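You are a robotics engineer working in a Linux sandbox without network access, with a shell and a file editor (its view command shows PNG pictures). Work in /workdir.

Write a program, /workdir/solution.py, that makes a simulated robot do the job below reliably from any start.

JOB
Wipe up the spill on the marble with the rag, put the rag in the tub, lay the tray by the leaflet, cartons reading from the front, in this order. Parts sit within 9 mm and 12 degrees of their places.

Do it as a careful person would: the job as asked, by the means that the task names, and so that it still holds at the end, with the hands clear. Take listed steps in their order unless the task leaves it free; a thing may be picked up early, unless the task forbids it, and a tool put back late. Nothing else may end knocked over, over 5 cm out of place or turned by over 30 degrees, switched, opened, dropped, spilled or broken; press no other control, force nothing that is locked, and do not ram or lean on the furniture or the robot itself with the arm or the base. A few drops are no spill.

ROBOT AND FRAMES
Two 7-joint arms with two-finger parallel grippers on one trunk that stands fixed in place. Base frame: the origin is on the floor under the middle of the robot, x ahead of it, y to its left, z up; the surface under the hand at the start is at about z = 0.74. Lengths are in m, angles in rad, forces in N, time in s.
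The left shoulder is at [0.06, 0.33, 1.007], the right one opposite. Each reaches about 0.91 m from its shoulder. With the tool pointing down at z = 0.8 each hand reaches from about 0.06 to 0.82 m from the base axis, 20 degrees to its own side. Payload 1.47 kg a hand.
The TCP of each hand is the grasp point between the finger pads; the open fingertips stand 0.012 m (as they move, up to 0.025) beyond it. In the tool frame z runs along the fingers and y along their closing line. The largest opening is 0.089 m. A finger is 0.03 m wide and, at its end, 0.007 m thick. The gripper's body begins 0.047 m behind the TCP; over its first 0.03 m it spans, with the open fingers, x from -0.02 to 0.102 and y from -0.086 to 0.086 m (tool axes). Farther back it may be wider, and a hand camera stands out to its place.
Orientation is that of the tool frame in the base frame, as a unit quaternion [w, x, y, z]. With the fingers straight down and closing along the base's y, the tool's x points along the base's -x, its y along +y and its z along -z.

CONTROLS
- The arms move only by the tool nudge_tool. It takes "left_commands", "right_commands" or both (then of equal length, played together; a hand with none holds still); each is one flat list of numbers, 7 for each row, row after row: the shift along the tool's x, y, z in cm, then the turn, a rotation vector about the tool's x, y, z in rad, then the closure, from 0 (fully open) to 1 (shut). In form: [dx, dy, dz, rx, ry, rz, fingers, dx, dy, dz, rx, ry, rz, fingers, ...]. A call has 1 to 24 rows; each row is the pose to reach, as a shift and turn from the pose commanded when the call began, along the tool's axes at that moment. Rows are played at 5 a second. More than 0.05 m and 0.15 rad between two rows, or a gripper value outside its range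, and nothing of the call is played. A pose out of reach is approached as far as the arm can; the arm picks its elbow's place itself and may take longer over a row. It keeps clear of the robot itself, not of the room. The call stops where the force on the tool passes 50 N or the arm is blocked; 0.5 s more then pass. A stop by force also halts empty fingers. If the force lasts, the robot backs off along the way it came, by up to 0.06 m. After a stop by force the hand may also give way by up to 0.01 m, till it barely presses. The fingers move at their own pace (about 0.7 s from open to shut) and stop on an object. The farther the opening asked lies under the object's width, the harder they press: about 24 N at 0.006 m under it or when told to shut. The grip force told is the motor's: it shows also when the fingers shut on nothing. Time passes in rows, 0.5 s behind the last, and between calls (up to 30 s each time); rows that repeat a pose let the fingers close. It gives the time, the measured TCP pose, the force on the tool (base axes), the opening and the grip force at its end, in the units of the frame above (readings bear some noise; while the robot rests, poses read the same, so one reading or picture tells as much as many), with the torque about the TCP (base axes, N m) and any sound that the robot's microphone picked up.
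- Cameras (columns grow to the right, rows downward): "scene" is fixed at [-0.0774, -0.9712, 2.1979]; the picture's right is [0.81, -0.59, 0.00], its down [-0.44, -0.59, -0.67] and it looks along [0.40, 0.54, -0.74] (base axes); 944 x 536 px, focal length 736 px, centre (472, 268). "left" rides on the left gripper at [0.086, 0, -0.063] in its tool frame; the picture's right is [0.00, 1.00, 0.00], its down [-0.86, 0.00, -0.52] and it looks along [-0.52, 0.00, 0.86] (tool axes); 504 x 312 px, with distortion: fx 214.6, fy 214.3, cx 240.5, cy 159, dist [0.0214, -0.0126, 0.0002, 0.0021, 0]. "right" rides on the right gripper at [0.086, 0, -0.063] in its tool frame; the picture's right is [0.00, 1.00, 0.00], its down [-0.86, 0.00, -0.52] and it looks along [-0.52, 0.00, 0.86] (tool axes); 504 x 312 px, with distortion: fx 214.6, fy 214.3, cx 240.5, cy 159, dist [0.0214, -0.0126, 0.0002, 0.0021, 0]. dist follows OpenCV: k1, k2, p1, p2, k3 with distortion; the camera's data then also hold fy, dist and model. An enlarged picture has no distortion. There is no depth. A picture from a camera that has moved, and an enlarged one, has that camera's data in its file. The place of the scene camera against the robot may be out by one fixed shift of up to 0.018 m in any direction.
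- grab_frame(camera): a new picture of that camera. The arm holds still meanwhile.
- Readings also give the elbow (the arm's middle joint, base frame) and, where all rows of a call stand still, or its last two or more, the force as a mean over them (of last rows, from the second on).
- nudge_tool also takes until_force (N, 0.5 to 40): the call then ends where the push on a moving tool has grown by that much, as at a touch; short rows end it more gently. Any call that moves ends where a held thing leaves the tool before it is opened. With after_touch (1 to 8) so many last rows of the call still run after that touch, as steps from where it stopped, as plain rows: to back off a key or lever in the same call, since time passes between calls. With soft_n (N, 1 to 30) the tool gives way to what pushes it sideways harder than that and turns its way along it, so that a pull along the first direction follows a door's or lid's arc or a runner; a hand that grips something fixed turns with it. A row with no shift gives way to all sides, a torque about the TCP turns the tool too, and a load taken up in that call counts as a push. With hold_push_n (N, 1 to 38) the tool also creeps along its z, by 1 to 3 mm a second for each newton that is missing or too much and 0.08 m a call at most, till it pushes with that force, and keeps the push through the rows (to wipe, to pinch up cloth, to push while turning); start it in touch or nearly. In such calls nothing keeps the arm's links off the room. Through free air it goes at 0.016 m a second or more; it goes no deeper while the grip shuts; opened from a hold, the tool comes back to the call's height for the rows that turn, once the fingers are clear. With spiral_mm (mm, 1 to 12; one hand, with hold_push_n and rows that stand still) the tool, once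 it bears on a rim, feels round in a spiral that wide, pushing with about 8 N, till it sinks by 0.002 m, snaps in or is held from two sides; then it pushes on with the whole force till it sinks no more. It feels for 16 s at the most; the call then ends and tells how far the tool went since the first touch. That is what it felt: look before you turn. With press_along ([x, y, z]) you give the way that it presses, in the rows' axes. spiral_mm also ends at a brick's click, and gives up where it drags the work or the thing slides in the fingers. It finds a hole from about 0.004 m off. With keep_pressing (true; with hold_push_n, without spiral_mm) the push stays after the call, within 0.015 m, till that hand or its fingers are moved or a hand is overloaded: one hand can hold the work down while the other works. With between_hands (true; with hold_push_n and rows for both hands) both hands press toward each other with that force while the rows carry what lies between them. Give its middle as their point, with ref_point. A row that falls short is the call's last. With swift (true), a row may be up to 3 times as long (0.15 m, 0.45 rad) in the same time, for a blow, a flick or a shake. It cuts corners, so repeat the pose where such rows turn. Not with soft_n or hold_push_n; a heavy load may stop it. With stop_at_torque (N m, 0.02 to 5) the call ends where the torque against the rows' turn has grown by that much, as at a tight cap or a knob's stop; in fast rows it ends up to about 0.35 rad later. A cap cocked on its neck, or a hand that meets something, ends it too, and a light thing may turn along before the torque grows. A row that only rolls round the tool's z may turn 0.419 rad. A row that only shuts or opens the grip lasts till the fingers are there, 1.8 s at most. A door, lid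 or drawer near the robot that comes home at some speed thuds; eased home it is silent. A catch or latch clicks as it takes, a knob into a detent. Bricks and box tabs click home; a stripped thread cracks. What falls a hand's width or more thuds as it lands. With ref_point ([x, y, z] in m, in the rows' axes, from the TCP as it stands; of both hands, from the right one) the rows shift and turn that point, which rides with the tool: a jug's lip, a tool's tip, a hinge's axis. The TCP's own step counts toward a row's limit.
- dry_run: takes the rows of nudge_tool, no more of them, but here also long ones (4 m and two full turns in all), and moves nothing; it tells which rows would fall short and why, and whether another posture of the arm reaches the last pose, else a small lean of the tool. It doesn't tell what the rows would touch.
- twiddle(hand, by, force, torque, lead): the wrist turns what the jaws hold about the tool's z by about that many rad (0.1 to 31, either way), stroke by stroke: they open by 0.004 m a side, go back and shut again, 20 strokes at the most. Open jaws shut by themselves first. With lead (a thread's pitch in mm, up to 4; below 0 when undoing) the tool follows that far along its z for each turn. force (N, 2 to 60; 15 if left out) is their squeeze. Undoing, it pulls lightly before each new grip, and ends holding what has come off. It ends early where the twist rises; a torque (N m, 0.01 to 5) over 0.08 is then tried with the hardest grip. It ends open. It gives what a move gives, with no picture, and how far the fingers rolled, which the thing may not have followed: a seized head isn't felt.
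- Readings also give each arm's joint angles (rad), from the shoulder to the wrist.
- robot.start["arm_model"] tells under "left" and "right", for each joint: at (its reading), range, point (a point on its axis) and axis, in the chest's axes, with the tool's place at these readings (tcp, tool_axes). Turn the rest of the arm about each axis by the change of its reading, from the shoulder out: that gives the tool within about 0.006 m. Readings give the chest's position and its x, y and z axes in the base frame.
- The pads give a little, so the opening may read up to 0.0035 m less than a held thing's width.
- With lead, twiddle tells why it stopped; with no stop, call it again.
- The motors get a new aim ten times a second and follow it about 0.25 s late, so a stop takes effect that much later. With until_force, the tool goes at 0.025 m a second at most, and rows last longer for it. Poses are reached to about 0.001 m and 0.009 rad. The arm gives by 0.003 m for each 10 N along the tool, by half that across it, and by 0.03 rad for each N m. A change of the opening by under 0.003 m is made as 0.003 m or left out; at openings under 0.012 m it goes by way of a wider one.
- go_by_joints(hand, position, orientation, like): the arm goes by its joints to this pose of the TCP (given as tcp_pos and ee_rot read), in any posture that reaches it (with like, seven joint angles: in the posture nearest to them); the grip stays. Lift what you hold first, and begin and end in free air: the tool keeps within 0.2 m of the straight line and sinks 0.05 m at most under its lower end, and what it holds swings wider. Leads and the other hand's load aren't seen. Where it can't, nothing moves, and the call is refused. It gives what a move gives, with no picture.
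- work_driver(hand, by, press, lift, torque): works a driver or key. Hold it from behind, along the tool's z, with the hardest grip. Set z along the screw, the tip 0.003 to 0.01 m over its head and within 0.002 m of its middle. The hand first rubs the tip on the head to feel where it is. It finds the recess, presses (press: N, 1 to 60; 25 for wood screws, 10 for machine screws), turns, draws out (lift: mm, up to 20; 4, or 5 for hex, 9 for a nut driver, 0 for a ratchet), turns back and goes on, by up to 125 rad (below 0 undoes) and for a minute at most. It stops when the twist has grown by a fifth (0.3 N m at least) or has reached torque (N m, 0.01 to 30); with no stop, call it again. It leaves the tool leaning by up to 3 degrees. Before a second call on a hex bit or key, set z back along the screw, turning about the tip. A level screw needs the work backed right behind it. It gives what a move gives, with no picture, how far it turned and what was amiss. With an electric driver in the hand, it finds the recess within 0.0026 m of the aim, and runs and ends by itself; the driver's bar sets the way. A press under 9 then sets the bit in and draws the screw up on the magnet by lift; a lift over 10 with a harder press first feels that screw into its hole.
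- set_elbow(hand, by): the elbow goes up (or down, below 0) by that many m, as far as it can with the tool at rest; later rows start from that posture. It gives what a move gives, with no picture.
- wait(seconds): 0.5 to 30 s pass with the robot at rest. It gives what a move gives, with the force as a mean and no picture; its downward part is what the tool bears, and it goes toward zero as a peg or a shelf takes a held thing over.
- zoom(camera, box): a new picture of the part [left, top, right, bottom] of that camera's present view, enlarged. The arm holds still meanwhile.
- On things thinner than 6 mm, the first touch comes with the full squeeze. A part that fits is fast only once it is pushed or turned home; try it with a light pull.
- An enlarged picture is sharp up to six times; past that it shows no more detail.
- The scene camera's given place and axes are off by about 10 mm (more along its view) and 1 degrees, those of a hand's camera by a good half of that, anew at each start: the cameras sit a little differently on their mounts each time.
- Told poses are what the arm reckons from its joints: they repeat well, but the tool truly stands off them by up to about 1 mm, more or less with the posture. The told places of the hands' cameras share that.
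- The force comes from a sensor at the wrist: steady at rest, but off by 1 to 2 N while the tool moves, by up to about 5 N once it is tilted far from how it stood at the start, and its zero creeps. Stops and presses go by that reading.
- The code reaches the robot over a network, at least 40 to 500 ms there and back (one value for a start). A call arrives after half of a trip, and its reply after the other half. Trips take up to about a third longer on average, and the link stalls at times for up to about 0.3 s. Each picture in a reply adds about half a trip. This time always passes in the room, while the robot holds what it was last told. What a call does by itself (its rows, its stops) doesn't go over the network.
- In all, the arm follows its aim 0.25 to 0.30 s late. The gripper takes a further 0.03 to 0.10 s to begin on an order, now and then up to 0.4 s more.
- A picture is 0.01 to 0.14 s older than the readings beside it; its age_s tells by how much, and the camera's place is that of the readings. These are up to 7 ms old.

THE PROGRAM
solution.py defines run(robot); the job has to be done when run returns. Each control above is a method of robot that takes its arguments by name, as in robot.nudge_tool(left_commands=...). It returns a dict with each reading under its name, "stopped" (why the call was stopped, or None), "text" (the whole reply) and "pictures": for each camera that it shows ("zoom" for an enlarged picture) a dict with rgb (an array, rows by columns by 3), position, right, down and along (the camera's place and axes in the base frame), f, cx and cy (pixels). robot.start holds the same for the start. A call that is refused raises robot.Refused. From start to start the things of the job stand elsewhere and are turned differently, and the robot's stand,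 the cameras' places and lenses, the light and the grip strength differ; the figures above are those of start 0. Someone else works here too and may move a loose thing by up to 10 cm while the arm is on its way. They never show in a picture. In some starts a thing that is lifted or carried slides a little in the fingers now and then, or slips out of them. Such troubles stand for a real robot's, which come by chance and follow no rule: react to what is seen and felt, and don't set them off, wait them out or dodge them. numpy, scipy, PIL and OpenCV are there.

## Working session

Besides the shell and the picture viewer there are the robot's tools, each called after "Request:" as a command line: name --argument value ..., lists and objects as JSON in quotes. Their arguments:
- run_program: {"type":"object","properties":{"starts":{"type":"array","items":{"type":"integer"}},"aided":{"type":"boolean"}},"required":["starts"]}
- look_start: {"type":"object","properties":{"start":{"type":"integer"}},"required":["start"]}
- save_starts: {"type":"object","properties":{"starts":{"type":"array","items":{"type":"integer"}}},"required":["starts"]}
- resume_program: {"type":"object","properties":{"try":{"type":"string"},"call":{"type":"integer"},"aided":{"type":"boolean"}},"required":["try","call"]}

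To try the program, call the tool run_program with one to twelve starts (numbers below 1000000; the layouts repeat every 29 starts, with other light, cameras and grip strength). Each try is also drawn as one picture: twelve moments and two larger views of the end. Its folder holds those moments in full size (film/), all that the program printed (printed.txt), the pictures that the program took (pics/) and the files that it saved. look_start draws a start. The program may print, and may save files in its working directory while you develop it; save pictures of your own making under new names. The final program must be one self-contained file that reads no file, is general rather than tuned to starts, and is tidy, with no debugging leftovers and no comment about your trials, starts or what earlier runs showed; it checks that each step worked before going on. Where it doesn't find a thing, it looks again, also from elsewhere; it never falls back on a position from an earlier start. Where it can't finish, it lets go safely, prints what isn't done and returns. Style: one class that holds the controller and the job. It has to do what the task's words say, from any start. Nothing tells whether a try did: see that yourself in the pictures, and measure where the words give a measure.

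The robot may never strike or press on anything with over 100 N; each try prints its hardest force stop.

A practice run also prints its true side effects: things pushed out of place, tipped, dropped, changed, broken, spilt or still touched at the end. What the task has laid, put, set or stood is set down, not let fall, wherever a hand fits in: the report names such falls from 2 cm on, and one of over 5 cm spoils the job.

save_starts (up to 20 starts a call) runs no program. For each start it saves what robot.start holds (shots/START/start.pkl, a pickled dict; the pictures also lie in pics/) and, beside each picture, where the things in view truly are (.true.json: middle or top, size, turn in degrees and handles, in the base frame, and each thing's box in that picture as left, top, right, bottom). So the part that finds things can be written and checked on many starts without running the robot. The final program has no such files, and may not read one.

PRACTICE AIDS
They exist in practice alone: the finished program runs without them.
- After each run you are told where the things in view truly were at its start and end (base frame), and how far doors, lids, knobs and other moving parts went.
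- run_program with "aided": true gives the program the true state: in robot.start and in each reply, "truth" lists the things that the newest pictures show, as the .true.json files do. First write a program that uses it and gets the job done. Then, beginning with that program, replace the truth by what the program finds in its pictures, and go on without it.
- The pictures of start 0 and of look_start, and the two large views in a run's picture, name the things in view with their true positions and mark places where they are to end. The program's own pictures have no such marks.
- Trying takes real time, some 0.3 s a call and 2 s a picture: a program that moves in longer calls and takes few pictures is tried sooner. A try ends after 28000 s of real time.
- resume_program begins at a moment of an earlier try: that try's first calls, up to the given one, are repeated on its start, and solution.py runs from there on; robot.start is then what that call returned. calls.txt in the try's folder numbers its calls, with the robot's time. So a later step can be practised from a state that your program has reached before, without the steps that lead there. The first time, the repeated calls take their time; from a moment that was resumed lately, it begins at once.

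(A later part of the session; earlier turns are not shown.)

View /workdir/tmp/a.png

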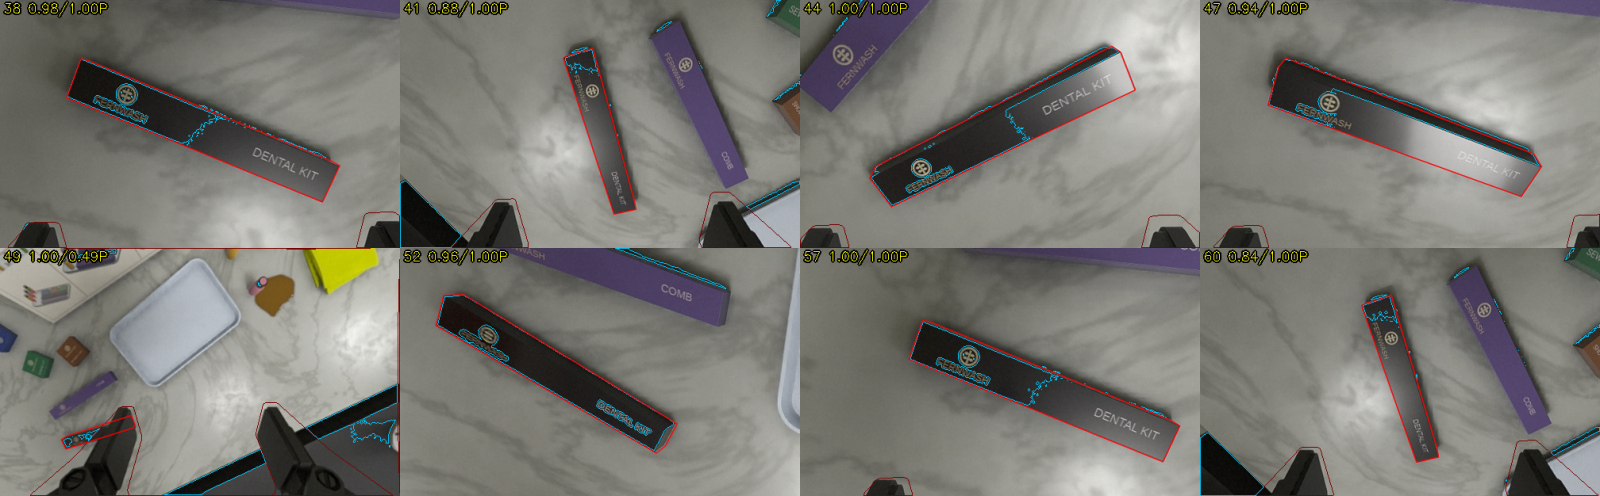

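```bash
cd /workdir && cat mk.sh && wc -l src/*.py && cat src/a_head.py
```

```text
#!/bin/sh
# ./mk.sh final | lay | wipe | all
cd /workdir; cat src/a_head.py src/b_see.py src/c_geom.py src/d_job.py > dev/sol.py
cp dev/sol.py solution.py
case "$1" in
 final) ;;
 lay) cat dev/spy.py >> solution.py; echo "WIPE, LAY, LIMIT = False, True, ${2:-650}" >> solution.py;;
 wipe) cat dev/spy.py >> solution.py; echo "WIPE, LAY, LIMIT = True, False, ${2:-330}" >> solution.py;;
 *) cat dev/spy.py >> solution.py; echo "WIPE, LAY, LIMIT = True, True, ${2:-1000}" >> solution.py;;
esac
python -c "import solution" && wc -l src/*.py | tr '\n' ' '
  242 src/a_head.py
  289 src/b_see.py
  195 src/c_geom.py
  761 src/d_job.py
 1487 total
"""Wipe up the spill, put the rag in the tub, and lay the guest tray as its leaflet shows."""
import itertools
from types import SimpleNamespace

import cv2
import numpy as np
from scipy.optimize import least_squares
from scipy.spatial.transform import Rotation

PI = np.pi
TABLE = 0.74

# The robot. A tool pose is (x, y, z, yaw, lean): the jaws close along a level line, at yaw = pi the
# hand's camera is on the far side, and a lean above 0 raises the camera.
SIDE = {"left": 1, "right": -1}
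SHOULDER = {hand: np.array([0.06, 0.33 * side, 1.007]) for hand, side in SIDE.items()}
CAMERA = np.array([0.086, 0.0, -0.063])
WIDEST = 0.0887
TIP_BY_OPENING = ([0.0, 0.022, 0.036, 0.052, 0.062, WIDEST], [0.0244, 0.0254, 0.0244, 0.0225, 0.0207, 0.0122])

# The things: their sizes by kind, and for each its kind and colour (hue, its spread, least saturation).
SIZE = {"long": (0.19, 0.028, 0.018), "small": (0.052, 0.053, 0.018), "bottle": (0.023, 0.023, 0.058),
        "tray": (0.284, 0.178, 0.016), "tub": (0.18, 0.16, 0.04), "rag": (0.115, 0.115, 0.024),
        "leaflet": (0.42, 0.193, 0.265)}
KIND = {"tray": "tray", "tub": "tub", "rag": "rag", "leaflet": "leaflet", "dental kit": "long", "comb": "long",
        "sewing kit": "small", "shower cap": "small", "soap": "small",
        "bath gel": "bottle", "conditioner": "bottle", "shampoo": "bottle"}
COLOUR = {"tray": (224, 35, 0.08), "tub": (8, 9, 0.4), "rag": (62, 10, 0.6), "spill": (35, 9, 0.4),
          "comb": (262, 16, 0.22), "sewing kit": (145, 28, 0.24), "shower cap": (21, 11, 0.28),
          "soap": (228, 16, 0.36), "bath gel": (40, 10, 0.42), "conditioner": (340, 20, 0.2),
          "shampoo": (88, 16, 0.32)}
LOGO = {"long": (-0.0595, 0.0035, 0.0054), "small": (0.0, 0.0125, 0.0056)}    # x, y and radius of the printed ring
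TRAY_FLOOR = 0.003

# The leaflet's plan, in the order of its steps: places on the tray, x to the right and y to the back.
PLACES = {"dental kit": (0.022, -0.0087), "comb": (0.022, -0.055),
          "sewing kit": (0.089, 0.044), "shower cap": (0.022, 0.044), "soap": (-0.045, 0.044),
          "bath gel": (-0.106, -0.048), "conditioner": (-0.106, 0.0), "shampoo": (-0.106, 0.048)}
FRONT = -PI / 2                                                              # yaw of what reads from the robot
SKEW = np.radians(20)                                                        # a tray turned farther is set square
# Coloured patches of the leaflet's print: from its middle to the right, and up its face from the foot.
PRINT = [("soap", 0.113, 0.081), ("shower cap", 0.146, 0.081), ("sewing kit", 0.180, 0.081), ("comb", 0.142, 0.037),
         ("comb", -0.028, 0.050), ("soap", -0.024, 0.078), ("shower cap", 0.002, 0.069), ("sewing kit", 0.025, 0.061)]
LEAFLET_SLOPE = np.radians(54)


def wrap(angle, period=2 * PI):
    return (angle + period / 2) % period - period / 2


def frame(position=(0, 0, 0), yaw=0.0, pitch=0.0):
    """A 4 x 4 pose, turned about z and then about its own y."""
    c, s, cp, sp = np.cos(yaw), np.sin(yaw), np.cos(pitch), np.sin(pitch)
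    x, y, z = position
    return np.array([[c * cp, -s, c * sp, x], [s * cp, c, s * sp, y], [-sp, 0, cp, z], [0, 0, 0, 1.0]])


def yaw_of(pose):
    return np.arctan2(-pose[0, 1], pose[1, 1])


def tool_frame(pose):
    return frame(pose[:3], pose[3], PI + pose[4])


def tool_pose(matrix):
    return np.array([*matrix[:3, 3], yaw_of(matrix), np.arctan2(matrix[2, 0], -matrix[2, 2])])


def apply(pose, points):
    return np.asarray(points) @ pose[:3, :3].T + pose[:3, 3]


def carried(poses, points):
    """The points of a frame as they lie under each of its poses."""
    return points @ poses[:, :3, :3].transpose(0, 2, 1) + poses[:, None, :3, 3]


def resting(name, xy, yaw=0.0, floor=TABLE):
    """The pose of a thing's middle when it stands upright at xy."""
    return frame((xy[0], xy[1], floor + SIZE[KIND[name]][2] / 2), yaw)


def gap(a, b):
    """How far apart two poses are, seen from above."""
    return np.linalg.norm(a[:2, 3] - b[:2, 3])


def ring(length, width, radius, z, steps=5):
    """The outline of a level rectangle with round corners."""
    points = []
    for k, (i, j) in enumerate(((1, 1), (-1, 1), (-1, -1), (1, -1))):
        for a in np.linspace(k * PI / 2, (k + 1) * PI / 2, steps if radius else 1):
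            points.append((i * (length / 2 - radius) + radius * np.cos(a),
                           j * (width / 2 - radius) + radius * np.sin(a), z))
    return np.array(points)


def circle(radius, z):
    angles = np.linspace(0, 2 * PI, 20, endpoint=False)
    return np.c_[radius * np.cos(angles), radius * np.sin(angles), np.full(20, z)]


def block(xs, ys, zs):
    return np.array(list(itertools.product(xs, ys, zs)), float)


# Points that span what is seen of each kind in its own colour; of a bottle that is the body under the black cap.
HULL = {kind: block(*[(-s / 2, s / 2) for s in SIZE[kind]]) for kind in ("long", "small", "rag")}
HULL["tray"] = np.r_[ring(0.284, 0.178, 0.028, 0.0065), ring(0.272, 0.166, 0.022, -0.008)]
HULL["tub"] = np.r_[ring(0.18, 0.16, 0.01, 0.02), ring(0.176, 0.156, 0.01, -0.02)]
HULL["bottle"] = np.r_[circle(0.0115, -0.029), circle(0.0115, 0.013)]
CAP = np.r_[circle(0.0098, 0.015), circle(0.0098, 0.029)]
LID = circle(0.0072, 0.029)                                                  # the coloured disc on the cap


def tip_length(opening):
    return np.interp(opening, *TIP_BY_OPENING)


def finger_blocks(opening):
    """Convex pieces, in the tool frame, that hold the fingers and their links."""
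    tip, half = tip_length(opening), opening / 2
    pieces = []
    for s in (-1, 1):
        def level(z, width, inner, outer):
            return block((-width, width), (s * inner, s * outer), (z,))
        knuckle = level(tip - 0.036, 0.016, half, half + 0.017)
        root = level(tip - 0.062, 0.017, max(half - 0.018, 0), half + 0.03)
        pieces += [np.r_[level(tip, 0.015, half, half + 0.007), level(tip - 0.018, 0.015, half, half + 0.009), knuckle],
                   np.r_[knuckle, root]]
    return pieces


def project(view, points):
    local = (np.asarray(points) - view.position) @ view.axes
    return view.centre + view.f * local[..., :2] / np.maximum(local[..., 2:], 0.005)


def unproject(view, pixels, z):
    """Where the sight lines through these pixels meet the level z."""
    flat = (np.asarray(pixels, float) - view.centre) / view.f
    rays = np.concatenate([flat, np.ones_like(flat[..., :1])], -1) @ view.axes.T
    return view.position + rays * (z - view.position[2]) / np.minimum(rays[..., 2:], -0.05)


def sample(image, pixels):
    """The image's values at these pixels; 0 outside it."""
    grid = np.asarray(pixels, np.float32)
    values = cv2.remap(image.astype(np.float32), grid.reshape(-1, grid.shape[-2], 2), None, cv2.INTER_LINEAR)
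    return values.reshape(grid.shape[:-1] + image.shape[2:])


def outline(view, points):
    return cv2.convexHull(np.clip(project(view, points), -1e4, 1e4).astype(np.float32))[:, 0]


def painted(view, points):
    """The mask of the pixels that the hull of these points covers."""
    mask = np.zeros(view.rgb.shape[:2], np.uint8)
    cv2.fillConvexPoly(mask, np.round(outline(view, points) * 16).astype(np.int32), 1, shift=4)
    return mask > 0


def morph(mask, operation, radius):
    kernel = cv2.getStructuringElement(cv2.MORPH_ELLIPSE, (2 * radius + 1,) * 2)
    return cv2.morphologyEx(mask.astype(np.uint8), operation, kernel) > 0


def blur(image, sigma):
    return cv2.GaussianBlur(image.astype(np.float32), (0, 0), sigma)


def blobs(mask, least):
    """The connected parts of a mask, largest first."""
    count, labels, stats, _ = cv2.connectedComponentsWithStats(mask.astype(np.uint8))
    order = sorted(range(1, count), key=lambda k: -stats[k, 4])
    return [labels == k for k in order[:12] if stats[k, 4] >= least]


def pixels_of(mask):
    return np.argwhere(mask)[:, ::-1].astype(float)


def straighten(picture):
    """A picture without distortion, with the camera's place as it is told."""
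    rgb, f = picture["rgb"], picture["f"]
    valid = np.ones(rgb.shape[:2], np.uint8)
    if picture.get("dist") is not None:
        lens = np.array([[f, 0, picture["cx"]], [0, picture.get("fy", f), picture["cy"]], [0, 0, 1]])
        ideal = np.array([[f, 0, picture["cx"]], [0, f, picture["cy"]], [0, 0, 1]])
        maps = cv2.initUndistortRectifyMap(lens, np.array(picture["dist"]), None, ideal, rgb.shape[1::-1], cv2.CV_32FC1)
        rgb = cv2.remap(rgb, *maps, cv2.INTER_LINEAR, borderMode=cv2.BORDER_REPLICATE)
        valid = cv2.remap(valid, *maps, cv2.INTER_NEAREST)
    return SimpleNamespace(rgb=rgb, valid=valid > 0, f=f, centre=np.array([picture["cx"], picture["cy"]]),
                           position=np.array(picture["position"]),
                           axes=np.array([picture["right"], picture["down"], picture["along"]]).T)


def remount(view, mount):
    """The view as it is when the camera sits off its told place by mount (shift and turn in its own axes)."""
    return SimpleNamespace(**{**vars(view), "position": view.position + view.axes @ mount[:3],
                              "axes": view.axes @ Rotation.from_rotvec(mount[3:]).as_matrix()})


def add_colours(view, white):
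    """Adds hue, saturation, brightness and brightness against the surroundings; white is the marble's colour."""
    view.balanced = blur(view.rgb, 0.7) / white.astype(np.float32) + 0.01
    view.hue, view.saturation, view.value = cv2.split(cv2.cvtColor(view.balanced, cv2.COLOR_RGB2HSV))
    plain = (view.valid & (view.saturation < 0.2) & (view.value > 0.4))[::4, ::4]
    spread = 0.035 * view.f / 4 / (view.position[2] - TABLE)
    around = (blur(view.value[::4, ::4] * plain, spread) + 0.01) / (blur(plain, spread) + 0.01)
    view.shade = view.value / cv2.resize(around, view.value.shape[::-1])
    view.logarithm = np.log(view.balanced + 0.08)
    view.inner = morph(np.pad(view.valid, 1), cv2.MORPH_ERODE, 3)[1:-1, 1:-1]
    view.masks = {}
    return view


def marble_colour(views):
    """The colour that this camera gives to the marble, which fills most of these views."""
    pixels = np.concatenate([blur(v.rgb, 1.5)[v.valid][::7] for v in views]) + 1
    tint = np.log(pixels / pixels.mean(1, keepdims=True))
    for tolerance in (np.inf, 0.08, 0.03):
        near = abs(tint - np.median(tint, 0)).max(1) < tolerance
        pixels, tint = pixels[near], tint[near]
    return np.exp(np.median(tint, 0)) * np.median(pixels.mean(1))


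def colour_mask(view, name, level=0):
    """The pixels in a thing's colour; levels 1 and 2 also take in paler ones, as under a sheen."""
    if (name, level) not in view.masks:
        if name in COLOUR:
            hue, spread, least = COLOUR[name]
            mask = (abs(wrap(view.hue - hue, 360)) < spread) & (view.saturation > least * (1, 0.75, 0.5)[level])
            mask &= view.shade > 0.1
            if name == "tray":
                mask = morph(mask & (view.saturation < 0.26) & (view.shade > 0.55), cv2.MORPH_OPEN, 1)
        else:
            mask = (view.shade < (0.3, 0.42, 0.56)[level]) & (view.value * view.saturation < 0.07)
        view.masks[name, level] = mask & view.valid
    return view.masks[name, level]
```

```bash
cd /workdir && cat src/b_see.py
```

```text
def calibrate(views, middle):
    """How a hand's camera sits on its mount: the correction under which the marble's veins agree in all views.

    Returns the correction and the miss that is left, in m."""
    step, count, radius = 0.0015, 440, 18
    ticks = (np.arange(count) - count / 2) * step
    grid = np.stack(np.broadcast_arrays(middle[0] + ticks[:, None], middle[1] + ticks[None, :], TABLE), -1)
    bare = [morph(v.valid & (v.saturation < 0.12) & (v.shade > 0.5) & (v.rgb.max(2) < 250), cv2.MORPH_ERODE, 3)
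            for v in views]
    mount, left_over = np.zeros(6), np.inf
    for reach in (26, 6, 3):
        placed, maps, pairs = [remount(v, mount) for v in views], [], []
        for view, mask in zip(placed, bare):
            pixels = project(view, grid)
            level, weight = sample(np.log(view.value), pixels), sample(mask, pixels)
            fine, coarse = (blur(level * weight, s) / (blur(weight, s) + 1e-4) for s in (1.2, 5))
            maps.append((np.clip(fine - coarse, -0.06, 0.06) * weight, weight))
        for i, j in itertools.combinations(range(len(views)), 2):
            for u, v in itertools.product(range(radius + reach, count - radius - reach, 14), repeat=2):
                patch = np.s_[u - radius:u + radius + 1, v - radius:v + radius + 1]
                if maps[i][1][patch].mean() < 0.97 or maps[j][1][patch].mean() < 0.9 or maps[i][0][patch].std() < 0.005:
                    continue
                wide = radius + reach
                score = cv2.matchTemplate(maps[j][0][u - wide:u + wide + 1, v - wide:v + wide + 1], maps[i][0][patch],
                                          cv2.TM_CCOEFF_NORMED)
                k, m = np.unravel_index(score.argmax(), score.shape)
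                if score[k, m] > 0.72 and 0 < min(k, m) and max(k, m) < 2 * reach:
                    peak = [(a - c) / (2 * (a - 2 * b + c)) for a, b, c in (score[k - 1:k + 2, m], score[k, m - 1:m + 2])]
                    twin = grid[u, v] + step * np.array([k + peak[0] - reach, m + peak[1] - reach, 0])
                    pairs.append((i, j, *project(placed[i], grid[u, v]), *project(placed[j], twin)))
        if len(pairs) < 30:
            return mount, np.inf
        pairs = np.array(pairs)
        index, rows = pairs[:, :2].astype(int), np.arange(len(pairs))

        def misses(x):
            spots = np.array([unproject(remount(v, x), pairs[:, 2:].reshape(-1, 2, 2), TABLE) for v in views])
            apart = spots[index[:, 0], rows, 0, :2] - spots[index[:, 1], rows, 1, :2]
            return np.r_[apart.ravel() * 1000, x[:3] / 0.01, x[3:] / 0.02]

        for loss in ("soft_l1", "cauchy"):
            result = least_squares(misses, mount, loss=loss, f_scale=0.5, x_scale=0.01)
            mount, left_over = result.x, np.median(abs(result.fun)) / 1000
    return mount, left_over


def find_leaflet(views):
    """The leaflet's pose, from the coloured patches of its print; None if they are not seen."""
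    marks = np.array([(u, v * np.cos(LEAFLET_SLOPE) - SIZE["leaflet"][1] / 2, TABLE + v * np.sin(LEAFLET_SLOPE))
                      for _, u, v in PRINT])
    patches = [[np.array([pixels_of(b).mean(0) for b in blobs(colour_mask(view, name), 6)] + [(-1e4, -1e4)])
                for name, _, _ in PRINT] for view in views]

    def misses(poses):
        c, s = np.cos(poses[:, 2]), np.sin(poses[:, 2])
        columns = []
        for k, (x, y, z) in enumerate(marks):
            points = np.c_[poses[:, 0] + c * x - s * y, poses[:, 1] + s * x + c * y, np.full(len(poses), z)]
            for view, seen in zip(views, patches):
                columns.append(np.linalg.norm(project(view, points)[:, None] - seen[k], axis=2).min(1))
        return np.minimum(np.array(columns).T, 8)

    poses = block(np.arange(0.6, 1.15, 0.01), np.arange(-0.3, 0.6, 0.01), FRONT + np.arange(-0.6, 0.61, 0.1))
    for span in (0.003, 0.001):
        best = poses[misses(poses).sum(1).argmin()]
        poses = best + block(*[np.arange(-6, 7) * span] * 2, np.arange(-6, 7) * span * 5)
    best = poses[misses(poses).sum(1).argmin()]
    found = misses(best[None]).reshape(len(marks), -1).min(1) < 3
    return resting("leaflet", best[:2], best[2]) if found.sum() >= 5 else None


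def millimetre(view, pose):
    """Pixels to a millimetre at this pose."""
    return 0.001 * view.f / max((pose[:3, 3] - view.position) @ view.axes[:, 2], 0.02)


def share_seen(view, points):
    """The part of the hull of these points that is in the picture and not behind a finger."""
    if ((points - view.position) @ view.axes[:, 2]).min() < 0.01:
        return 0.0
    return min(1.0, (painted(view, points) & view.valid).sum() / (cv2.contourArea(outline(view, points)) + 1e-6))


def edge_points(view, blob):
    """The points of a blob's border that are the thing's own edge, and not a finger's or the picture's."""
    border = np.concatenate(cv2.findContours(blob.astype(np.uint8), cv2.RETR_EXTERNAL, cv2.CHAIN_APPROX_NONE)[0])[:, 0]
    border = border[view.inner[border[:, 1], border[:, 0]]]
    return border[::max(1, len(border) // 300)].astype(float)


def fit_outline(view, hull, edges, pose):
    """Slides and turns a pose till the hull's outline lies on the edge points; also gives the part that then do."""
    unit = max(1.0, 0.8 * millimetre(view, pose))

    def moved(x):
        return pose @ frame((0.05 * x[0], 0.05 * x[1], 0), 0.5 * x[2])

    def misses(x):
        pixels = project(view, apply(moved(x), hull))
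        corners = pixels[cv2.convexHull(pixels.astype(np.float32), returnPoints=False)[:, 0]]
        sides = np.roll(corners, -1, 0) - corners
        normals = sides[:, ::-1] * (1, -1) / (np.linalg.norm(sides, axis=1)[:, None] + 1e-9)
        return np.r_[((edges @ normals.T - (corners * normals).sum(1)).max(1) + 0.5) / unit, x]

    x = np.zeros(3)
    for loss, scale in (("soft_l1", 2.0), ("cauchy", 1.0)):
        result = least_squares(misses, x, loss=loss, f_scale=scale, max_nfev=30, ftol=1e-4)
        x = result.x
    return moved(x), np.mean(abs(result.fun[:len(edges)]) < 2.2)


def filled(blob):
    borders = cv2.findContours(blob.astype(np.uint8), cv2.RETR_EXTERNAL, cv2.CHAIN_APPROX_NONE)[0]
    return cv2.drawContours(np.zeros(blob.shape, np.uint8), borders, -1, 1, -1) > 0


def overlap(view, blob, points):
    """How well a blob and the hull of these points agree, from 0 to 1."""
    model = painted(view, points) & view.valid
    rim = morph(model, cv2.MORPH_GRADIENT, 1)
    return (model & blob & ~rim).sum() / max(1, ((model | blob) & ~rim).sum())


def rectangle(points):
    """Middle, sides (the longer first) and yaw of the smallest rectangle round these points, seen from above."""
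    middle, sides, angle = cv2.minAreaRect((points[:, :2] * 1000).astype(np.float32))
    return np.array(middle) / 1000, np.sort(sides)[::-1] / 1000, np.radians(angle) + (sides[0] < sides[1]) * PI / 2


def patches_of(view, name, level):
    """The patches of a thing's colour that are not too large for it: (mask, middle, sides, yaw) of each."""
    length, width, height = SIZE[KIND[name]]
    scale = 0.001 * view.f / (view.position[2] - TABLE)
    mask = morph(colour_mask(view, name, level), cv2.MORPH_CLOSE, max(1, int(1.5 * scale)))
    for blob in blobs(mask, 0.08 * length * width * 1e6 * scale ** 2):
        blob = filled(blob) & view.valid
        middle, sides, yaw = rectangle(unproject(view, pixels_of(blob), TABLE + height * 0.6))
        if sides[0] < 1.3 * length + 2 * height and 0.5 * width < sides[1] < 1.5 * width + 2 * height:
            yield blob, middle, sides, yaw


def sight_large(view, name, level, floor_at):
    """Fits the tray, the tub or the rag to each patch of its colour; yields (pose, agreement from 0 to 1)."""
    for blob, middle, _, yaw in patches_of(view, name, level):
        pose, edges = resting(name, middle, yaw), edge_points(view, blob)
        if name == "rag":
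            yield pose, min(1.0, blob.sum() / painted(view, apply(pose, HULL[name])).sum() / 0.35)
        elif len(edges) >= 20:
            pose, on_edge = max((fit_outline(view, HULL[name], edges, pose @ frame(yaw=turn)) for turn in (0, PI / 2)),
                                key=lambda fit: fit[1])
            yield pose, min(overlap(view, blob, apply(pose, HULL[name])), on_edge + 0.1)


def edge_steps(view, kind, poses):
    """The change of colour across each piece of a carton's edges, for each of some poses that lie close together.

    Also gives which pieces are in view, and which belong to the outline."""
    corners, middle = HULL[kind], poses[len(poses) // 2]
    pixels = project(view, apply(middle, corners))
    order = cv2.convexHull(pixels.astype(np.float32), returnPoints=False)[:, 0]
    contour = {tuple(sorted(pair)) for pair in zip(order, np.roll(order, 1))}
    points, normals, outer = [], [], []
    for a, b in sorted(contour | {(1, 3), (3, 7), (5, 7), (1, 5)}):
        side = pixels[b] - pixels[a]
        count = round(np.linalg.norm(corners[b] - corners[a]) / 0.009)
        if np.linalg.norm(side) > 3 * count:
            points.append(np.linspace(corners[a], corners[b], 4 * count + 2)[1:-1])
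            normals += [side[::-1] * (1, -1) / np.linalg.norm(side)] * 4 * count
            outer += [(a, b) in contour] * count
    if not points:
        return np.zeros((len(poses), 1)), np.zeros((len(poses), 1), bool), np.ones(1, bool)
    pixels = project(view, carried(poses, np.concatenate(points)))
    across = np.array(normals) * np.clip(0.9 * millimetre(view, middle), 1.2, 2.2)
    steps = (sample(view.logarithm, pixels + across) - sample(view.logarithm, pixels - across))
    seen = sample(view.inner, pixels).reshape(len(poses), -1, 4).min(2) > 0.99
    return abs(steps.reshape(len(poses), -1, 4, 3).mean(2)).max(2) * seen, seen, np.array(outer)


def fit_edges(view, kind, pose, stages):
    """Moves a carton's pose onto its edges, trying in each stage all the given changes of it (in its own frame).

    Returns the pose and the part of its visible outline along which there is an edge."""
    for changes in stages:
        poses = pose @ changes
        steps, seen, outer = edge_steps(view, kind, poses)
        best = np.where(seen, np.sqrt(np.minimum(steps, 1.0)), 0.25).sum(1).argmax()
        pose = poses[best]
    return pose, (steps[best, outer] > 0.07).sum() / max(8, seen[best, outer].sum())


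def level_changes(along, across, turn):
    """All changes of a pose in its level plane; each of the three ranges is (step, steps to either side)."""
    return np.array([frame((x, y, 0), yaw) for x, y, yaw in
                     block(*(step * np.arange(-count, count + 1) for step, count in (along, across, turn)))])


FINE = level_changes((0.0005, 3), (0.0005, 3), (0.005, 3))
SEARCH = {"long": [level_changes((0, 0), (0.0013, 7), (0.013, 7)), level_changes((0.0012, 55), (0, 0), (0, 0)), FINE],
          "small": [level_changes((0.0015, 5), (0.0015, 5), (0.045, 5)), level_changes((0.0007, 2), (0.0007, 2), (0.015, 3)), FINE]}


def has_colour(view, name, pose):
    """Whether the top of a carton in this pose shows its colour, be it pale under a sheen."""
    top = painted(view, apply(pose, HULL[KIND[name]][1::2] * (0.9, 0.8, 1))) & view.valid
    if top.sum() < 20:
        return False
    if name in COLOUR:
        return colour_mask(view, name, 2)[top].mean() > 0.4
    return colour_mask(view, name, 2)[top].mean() > 0.25 and np.median((view.value * view.saturation)[top]) < 0.07


def sight_carton(view, name, guess):
    """Fits a carton near a guessed pose; gives (pose, agreement from 0 to 1)."""
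    pose, on_edge = fit_edges(view, KIND[name], guess, SEARCH[KIND[name]])
    return pose, on_edge * has_colour(view, name, pose)


def sight_cartons(view, name, level, floor_at):
    """Fits a carton to each patch of its colour; yields (pose, agreement from 0 to 1)."""
    for blob, middle, _, yaw in patches_of(view, name, level):
        pose, edges = resting(name, middle, yaw, floor_at(middle)), edge_points(view, blob)
        if KIND[name] == "small" and len(edges) >= 20:
            pose = max((fit_outline(view, HULL["small"], edges, pose @ frame(yaw=turn)) for turn in (0, PI / 4)),
                       key=lambda fit: fit[1])[0]
        yield sight_carton(view, name, pose)


def match_bottle(view, name, pose):
    """Shifts a bottle's pose to where its body, black cap and coloured top fit best; gives (pose, agreement)."""
    colour = (colour_mask(view, name, 2) * np.clip(view.shade / 0.3, 0, 1)).astype(np.float32)
    dark = np.clip((0.75 - view.shade) / 0.45, 0, 1).astype(np.float32)
    for reach in (22, 5, 0):
        body, cap, top = (painted(view, apply(pose, points)) for points in (HULL["bottle"], CAP, LID))
        top &= (view.position - apply(pose, (0, 0, 0.029))) @ pose[:3, 2] > 0
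        cap &= ~top
        body &= ~cap & ~top
        if min(cap.sum(), (body | top).sum()) < 5:
            return pose, 0.0
        halo = morph(body | cap, cv2.MORPH_DILATE, max(2, int(3 * millimetre(view, pose)))) & ~(body | cap | top)
        if reach:
            x, y, w, h = cv2.boundingRect(halo.astype(np.uint8))
            pad = int(reach * millimetre(view, pose)) + 1
            score = sum(cv2.matchTemplate(np.pad(image, pad)[y:y + h + 2 * pad, x:x + w + 2 * pad],
                                          weights[y:y + h, x:x + w].astype(np.float32), cv2.TM_CCORR)
                        for image, weights in ((colour, 0.5 * body + 1.0 * top - 0.5 * cap - 0.3 * halo),
                                               (dark, 1.0 * cap - 1.0 * top - 0.3 * halo)))
            shift = np.array(np.unravel_index(score.argmax(), score.shape))[::-1] - pad
            anchor = apply(pose, (0, 0, 0.022))
            pose = frame(unproject(view, project(view, anchor) + shift, anchor[2]) - anchor) @ pose
    own = (body | top) & view.valid
    if not own.any() or not (cap & view.valid).any():
        return pose, 0.0
    contrast = 1 - np.median(view.value[cap & view.valid]) / np.percentile(view.value[own], 70)
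    return pose, min(colour[own].mean() + 0.1, contrast + 0.5, 1.35 - colour[halo].mean(), 1.0)


def sight_bottles(view, name, level, floor_at):
    """Fits a bottle, standing and lying, to each patch of its colour; yields (pose, agreement from 0 to 1)."""
    scale = 0.001 * view.f / (view.position[2] - TABLE)
    for blob in blobs(colour_mask(view, name, level) & (view.shade > 0.3), 40 * scale ** 2):
        for height in (0.025, 0.058):
            middle, sides, yaw = rectangle(unproject(view, pixels_of(blob), TABLE + height))
            if sides[0] < (0.1 if height < 0.05 else 0.03):
                yield match_bottle(view, name, resting(name, middle, 0, floor_at(middle)))
        middle, sides, yaw = rectangle(unproject(view, pixels_of(blob), TABLE + 0.012))
        if 0.03 < sides[0] < 0.08 and sides[1] < 0.04:
            for turn in (0, PI):
                pose, agreement = match_bottle(view, name, frame((*middle, floor_at(middle) + 0.0115), yaw + turn, PI / 2))
                yield pose, agreement - 0.05


def read_print(view, name, pose):
    """Turns a carton's pose so that its logo is where the print has it; None if the logo is not plain to see."""
    x, y, radius = LOGO[KIND[name]]
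    top, ink = SIZE[KIND[name]][2] / 2, view.balanced.min(2)
    turned = [pose @ frame(yaw=turn) for turn in np.arange(0, 2 * PI, PI if KIND[name] == "long" else PI / 2)]
    centres = block(*[c + np.arange(-4, 5) * 0.0005 for c in (x, y)], (top,))[:, None]
    scores = []
    for candidate in turned:
        on, off = (sample(ink, project(view, apply(candidate, centres + circle(r, 0)))) for r in (radius, radius + 0.0022))
        scores.append(np.percentile((on - off) / (on + off + 0.05), 25, axis=1).max())
    second, best = np.sort(scores)[-2:]
    return turned[int(np.argmax(scores))] if best > 0.07 and best > 2.5 * second else None


SIGHT = {"long": sight_cartons, "small": sight_cartons, "bottle": sight_bottles,
         "tray": sight_large, "tub": sight_large, "rag": sight_large}
```

```bash
cd /workdir && cat src/c_geom.py
```

```text
def extent(name, pose):
    """Points that span the whole of a thing."""
    return apply(pose, np.r_[HULL["bottle"], CAP] if KIND[name] == "bottle" else HULL[KIND[name]])


def outside(*parts):
    """Signed distance to a solid, from the signed distances to the bounds that make it."""
    parts = np.array(np.broadcast_arrays(*parts))
    return np.linalg.norm(np.maximum(parts, 0), axis=0) + np.minimum(parts.max(0), 0)


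def footprint_distance(kind, x, y):
    radius = {"tray": 0.028, "tub": 0.01, "bottle": 0.0115}.get(kind, 0.0)
    return outside(abs(x) - SIZE[kind][0] / 2 + radius, abs(y) - SIZE[kind][1] / 2 + radius) - radius


def distance(name, pose, points):
    """How far points are from a thing; of the tray and the tub only the rim counts."""
    kind = KIND[name]
    x, y, z = np.moveaxis((points - pose[:3, 3]) @ pose[:3, :3], -1, 0)
    _, depth, height = SIZE[kind]
    beside = footprint_distance(kind, x, y)
    if kind in ("tray", "tub"):
        return outside(abs(beside + 0.004) - 0.004, z - height / 2)
    if kind == "leaflet":
        face = (z + height / 2) * np.cos(LEAFLET_SLOPE) - (y + depth / 2) * np.sin(LEAFLET_SLOPE)
        return np.maximum(face, outside(beside, z - height / 2)) - 0.006
    return outside(beside, abs(z) - height / 2)


def clearance(points, things):
    """The least distance of each set of points (along the last axis but one) from any of the things."""
    least = np.full(points.shape[:-2], 0.05)
    low, high = points.reshape(-1, 3).min(0), points.reshape(-1, 3).max(0)
    for name, pose in things.items():
        if outside(*np.maximum(low - pose[:3, 3], pose[:3, 3] - high)) < np.linalg.norm(SIZE[KIND[name]]) / 2 + 0.05:
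            least = np.minimum(least, distance(name, pose, points).min(-1))
    return least


def rim_points(name, pose, spacing=0.008):
    """Points all round the foot and the top of a thing."""
    length, width, height = SIZE[KIND[name]]
    along, across = (np.linspace(-s / 2, s / 2, int(s / spacing) + 2) for s in (length, width))
    heights = (-height / 2, height / 2)
    points = np.r_[block(along, across[[0, -1]], heights), block(along[[0, -1]], across, heights)]
    return apply(pose, points[footprint_distance(KIND[name], *points.T[:2]) < 0.002])


def gripper_points(opening):
    """Points on the fingers, the gripper's body and the wrist, in the tool frame."""
    tip, half = tip_length(opening), opening / 2
    parts = [block(np.linspace(-0.02, 0.102, 8), np.linspace(-0.086, 0.086, 11), (-0.047,)),
             block((-0.03, 0.04, 0.115), (-0.086, 0, 0.086), (-0.08,)),
             block((-0.055, 0.03, 0.115), (-0.06, 0, 0.06), (-0.12,)),
             block((-0.06, 0.06), (-0.06, 0.06), (-0.18, -0.24))]
    for back, thick in ((0, 0.007), (0.006, 0.007), (0.012, 0.0075), (0.018, 0.009), (0.027, 0.014), (0.036, 0.02),
                        (0.048, 0.026), (0.06, 0.03)):
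        parts.append(block(np.linspace(-0.015, 0.015, 6), (-half - thick, -half, half, half + thick), (tip - back,)))
    return np.concatenate(parts)


def strain(hand, tools):
    """How hard tool poses are for an arm: 0 at ease, rising toward full stretch and the wrist's stop, then inf."""
    x, z = tools[:, :3, 0], tools[:, :3, 2]
    wrist = tools[:, :3, 3] - 0.247 * z - SHOULDER[hand]
    outward = wrist - (wrist * z).sum(1)[:, None] * z
    outward /= np.linalg.norm(outward, axis=1)[:, None]
    stretch = np.linalg.norm(wrist - 0.076 * outward, axis=1)
    twist = np.arccos(np.clip((outward * x).sum(1), -1, 1))
    cost = np.maximum(stretch - 0.57, 0) * 12 + np.maximum(twist - 1.0, 0) ** 2 * 0.4
    across = -SIDE[hand] * (wrist + SHOULDER[hand])[:, 1]
    return np.where((stretch < 0.632) & (stretch > 0.22) & (twist < 2.5) & (across < 0.25), cost, np.inf)


def bearing(hand, pose):
    """The direction in which the wrist lies from the shoulder."""
    wrist = apply(tool_frame(pose), (0, 0, -0.247)) - SHOULDER[hand]
    return np.arctan2(wrist[1], wrist[0])


def unwound(hand, pose):
    """The tool pose with its yaw counted so that turning evenly between two of them never passes the wrist's stop."""
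    middle = bearing(hand, pose) + PI
    return np.array([*pose[:3], middle + wrap(pose[3] - middle), pose[4]])


def raised(pose, by):
    return pose + np.array([0, 0, by, 0, 0])


def between(a, b, step=0.04, turn=0.11):
    """Tool poses from a (left out) to b, no farther apart than step and turn."""
    count = np.ceil(max(np.linalg.norm(b[:3] - a[:3]) / step, np.linalg.norm(b[3:] - a[3:]) / turn, 1))
    return [a + (b - a) * k / count for k in range(1, int(count) + 1)]


def frames(poses):
    return np.array([tool_frame(pose) for pose in poses])


def list_grips(kind):
    """The ways to hold a kind of thing: the tool's frame in the thing's, the width between the pads, and a cost."""
    length, width, height = SIZE[kind]
    grips = []

    def add(tip, yaw, lean, size, cost, bite=0.0):
        tool = frame(tip, yaw, PI + lean) @ frame((0, 0, bite - tip_length(size)))
        grips.append(SimpleNamespace(tool=tool, width=size, cost=cost))

    for lean in (0, 0.25, 0.45, 0.65):
        rise = 0.015 * np.sin(lean) - height / 2
        if kind == "small":
            for k in range(4):
                add((0, 0, rise + 0.005), k * PI / 2, lean, (width, length)[k % 2], lean ** 2)
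        elif kind == "long":
            for yaw, offset in itertools.product((0, PI), np.arange(-3, 4) * 0.015):
                add((offset * np.cos(yaw), 0, rise + 0.005), yaw, lean, width, lean ** 2 + 15 * abs(offset - 0.015))
        elif kind == "bottle":
            add((0, 0, 0.001), 0, lean, width, lean ** 2, 0.008)
        elif kind == "tray":
            for side, turn, offset in itertools.product((-1, 1), (0, PI), (-0.07, 0, 0.07)):
                add((offset, side * 0.085, rise + 0.006), turn, lean, 0.007, lean ** 2 + 8 * abs(offset))
    if kind == "bottle":
        for lean, bite in ((1.1, 0.003), (PI / 2, 0.007), (-PI / 2, 0.007), (1.9, 0.004), (-1.24, 0.004)):
            add((0, 0, -0.002), 0, lean, width, 2.0, bite)
    return grips


GRIPS = {kind: list_grips(kind) for kind in ("small", "long", "bottle", "tray")}


def lying(pose):
    return pose[2, 2] < 0.5


def spins(name, pose):
    """The poses in which a thing looks the same as in this one."""
    count = 1 if KIND[name] != "bottle" else 2 if lying(pose) else 18
    return np.array([pose @ frame(yaw=2 * PI * k / count) for k in range(count)])


def grip_costs(hand, name, pose, things):
    """For each grip: the cost of coming down on the thing in this pose with it (inf: can't), and the tool's pose."""
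    costs, poses = [], []
    for grip in GRIPS[KIND[name]]:
        tools = spins(name, pose) @ grip.tool
        cost = np.maximum(strain(hand, tools), strain(hand, frame((0, 0, 0.09)) @ tools)) + 0.01 * (1 - tools[:, 0, 0])
        cost[tools[:, 2, 2] > -0.4] = np.inf
        can = np.isfinite(cost)
        if can.any():
            points = carried(tools[can], gripper_points(grip.width + 0.005))
            room = clearance(points, things)
            fits = (room > 0) & (points[..., 2].min(1) > TABLE + 0.0015)
            cost[can] += np.where(fits, (np.maximum(0.012 - room, 0) / 0.007) ** 2, np.inf)
        costs.append(cost.min())
        poses.append(tool_pose(tools[cost.argmin()]))
    return np.array(costs), poses


def find_route(hand, start, goal, points, things):
    """Corner poses of the lowest way between two tool poses that keeps the points (tool frame) clear of all things."""
    start, goal = unwound(hand, start), unwound(hand, goal)
    middle = (start + goal) / 2
    along = goal[:2] - start[:2]
    sideways = np.array([-along[1], along[0]]) / (np.linalg.norm(along) + 1e-6)
    inward = (SHOULDER[hand][:2] - middle[:2]) / np.linalg.norm(SHOULDER[hand][:2] - middle[:2])
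    detours = (None, 0.06 * sideways, -0.06 * sideways, 0.1 * inward, 0.2 * inward)
    for height, detour in itertools.product(np.arange(min(start[2], goal[2]), 1.2, 0.015), detours):
        corners = [raised(pose, max(0, height - pose[2])) for pose in (start, goal)]
        if detour is not None:
            corners.insert(1, (corners[0] + corners[1]) / 2 + np.r_[detour, 0, 0, 0])
        tools = frames([corners[0]] + [p for a, b in zip(corners, corners[1:]) for p in between(a, b, 0.015, 0.12)])
        if np.isfinite(strain(hand, tools[1:])).all():
            swept = carried(tools, points)
            if swept[..., 2].min() > TABLE + 0.012 and clearance(swept, things).min() > 0.011:
                return corners + [goal]
    return None


def viewpoints(hand, target, reach, aside):
    """Tool poses from which the camera sees a point from that far, each from another direction.

    With aside (rad), the point lies high in the picture and that far to one side, clear of what the hand holds."""
    outward = np.arctan2(*(target - SHOULDER[hand])[1::-1]) + PI
    for turn, lean in ((0, 0.4), (0, 0.9), (0.9, 0.1), (-0.9, 0.1), (0, 0.05), (0.6, 0.85), (-0.6, 0.85), (0, 1.15),
                       (1.7, 0.1), (-1.7, 0.1)):
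        for sway in {aside, -aside}:
            pose = np.array([0, 0, 0, outward + turn, lean])
            dip = 0.25 if sway else 0.47
            sight = np.array([-np.sin(dip) * np.cos(sway), np.sin(sway), np.cos(dip) * np.cos(sway)])
            pose[:3] = target - apply(tool_frame(pose), CAMERA + reach * sight)
            yield pose
```

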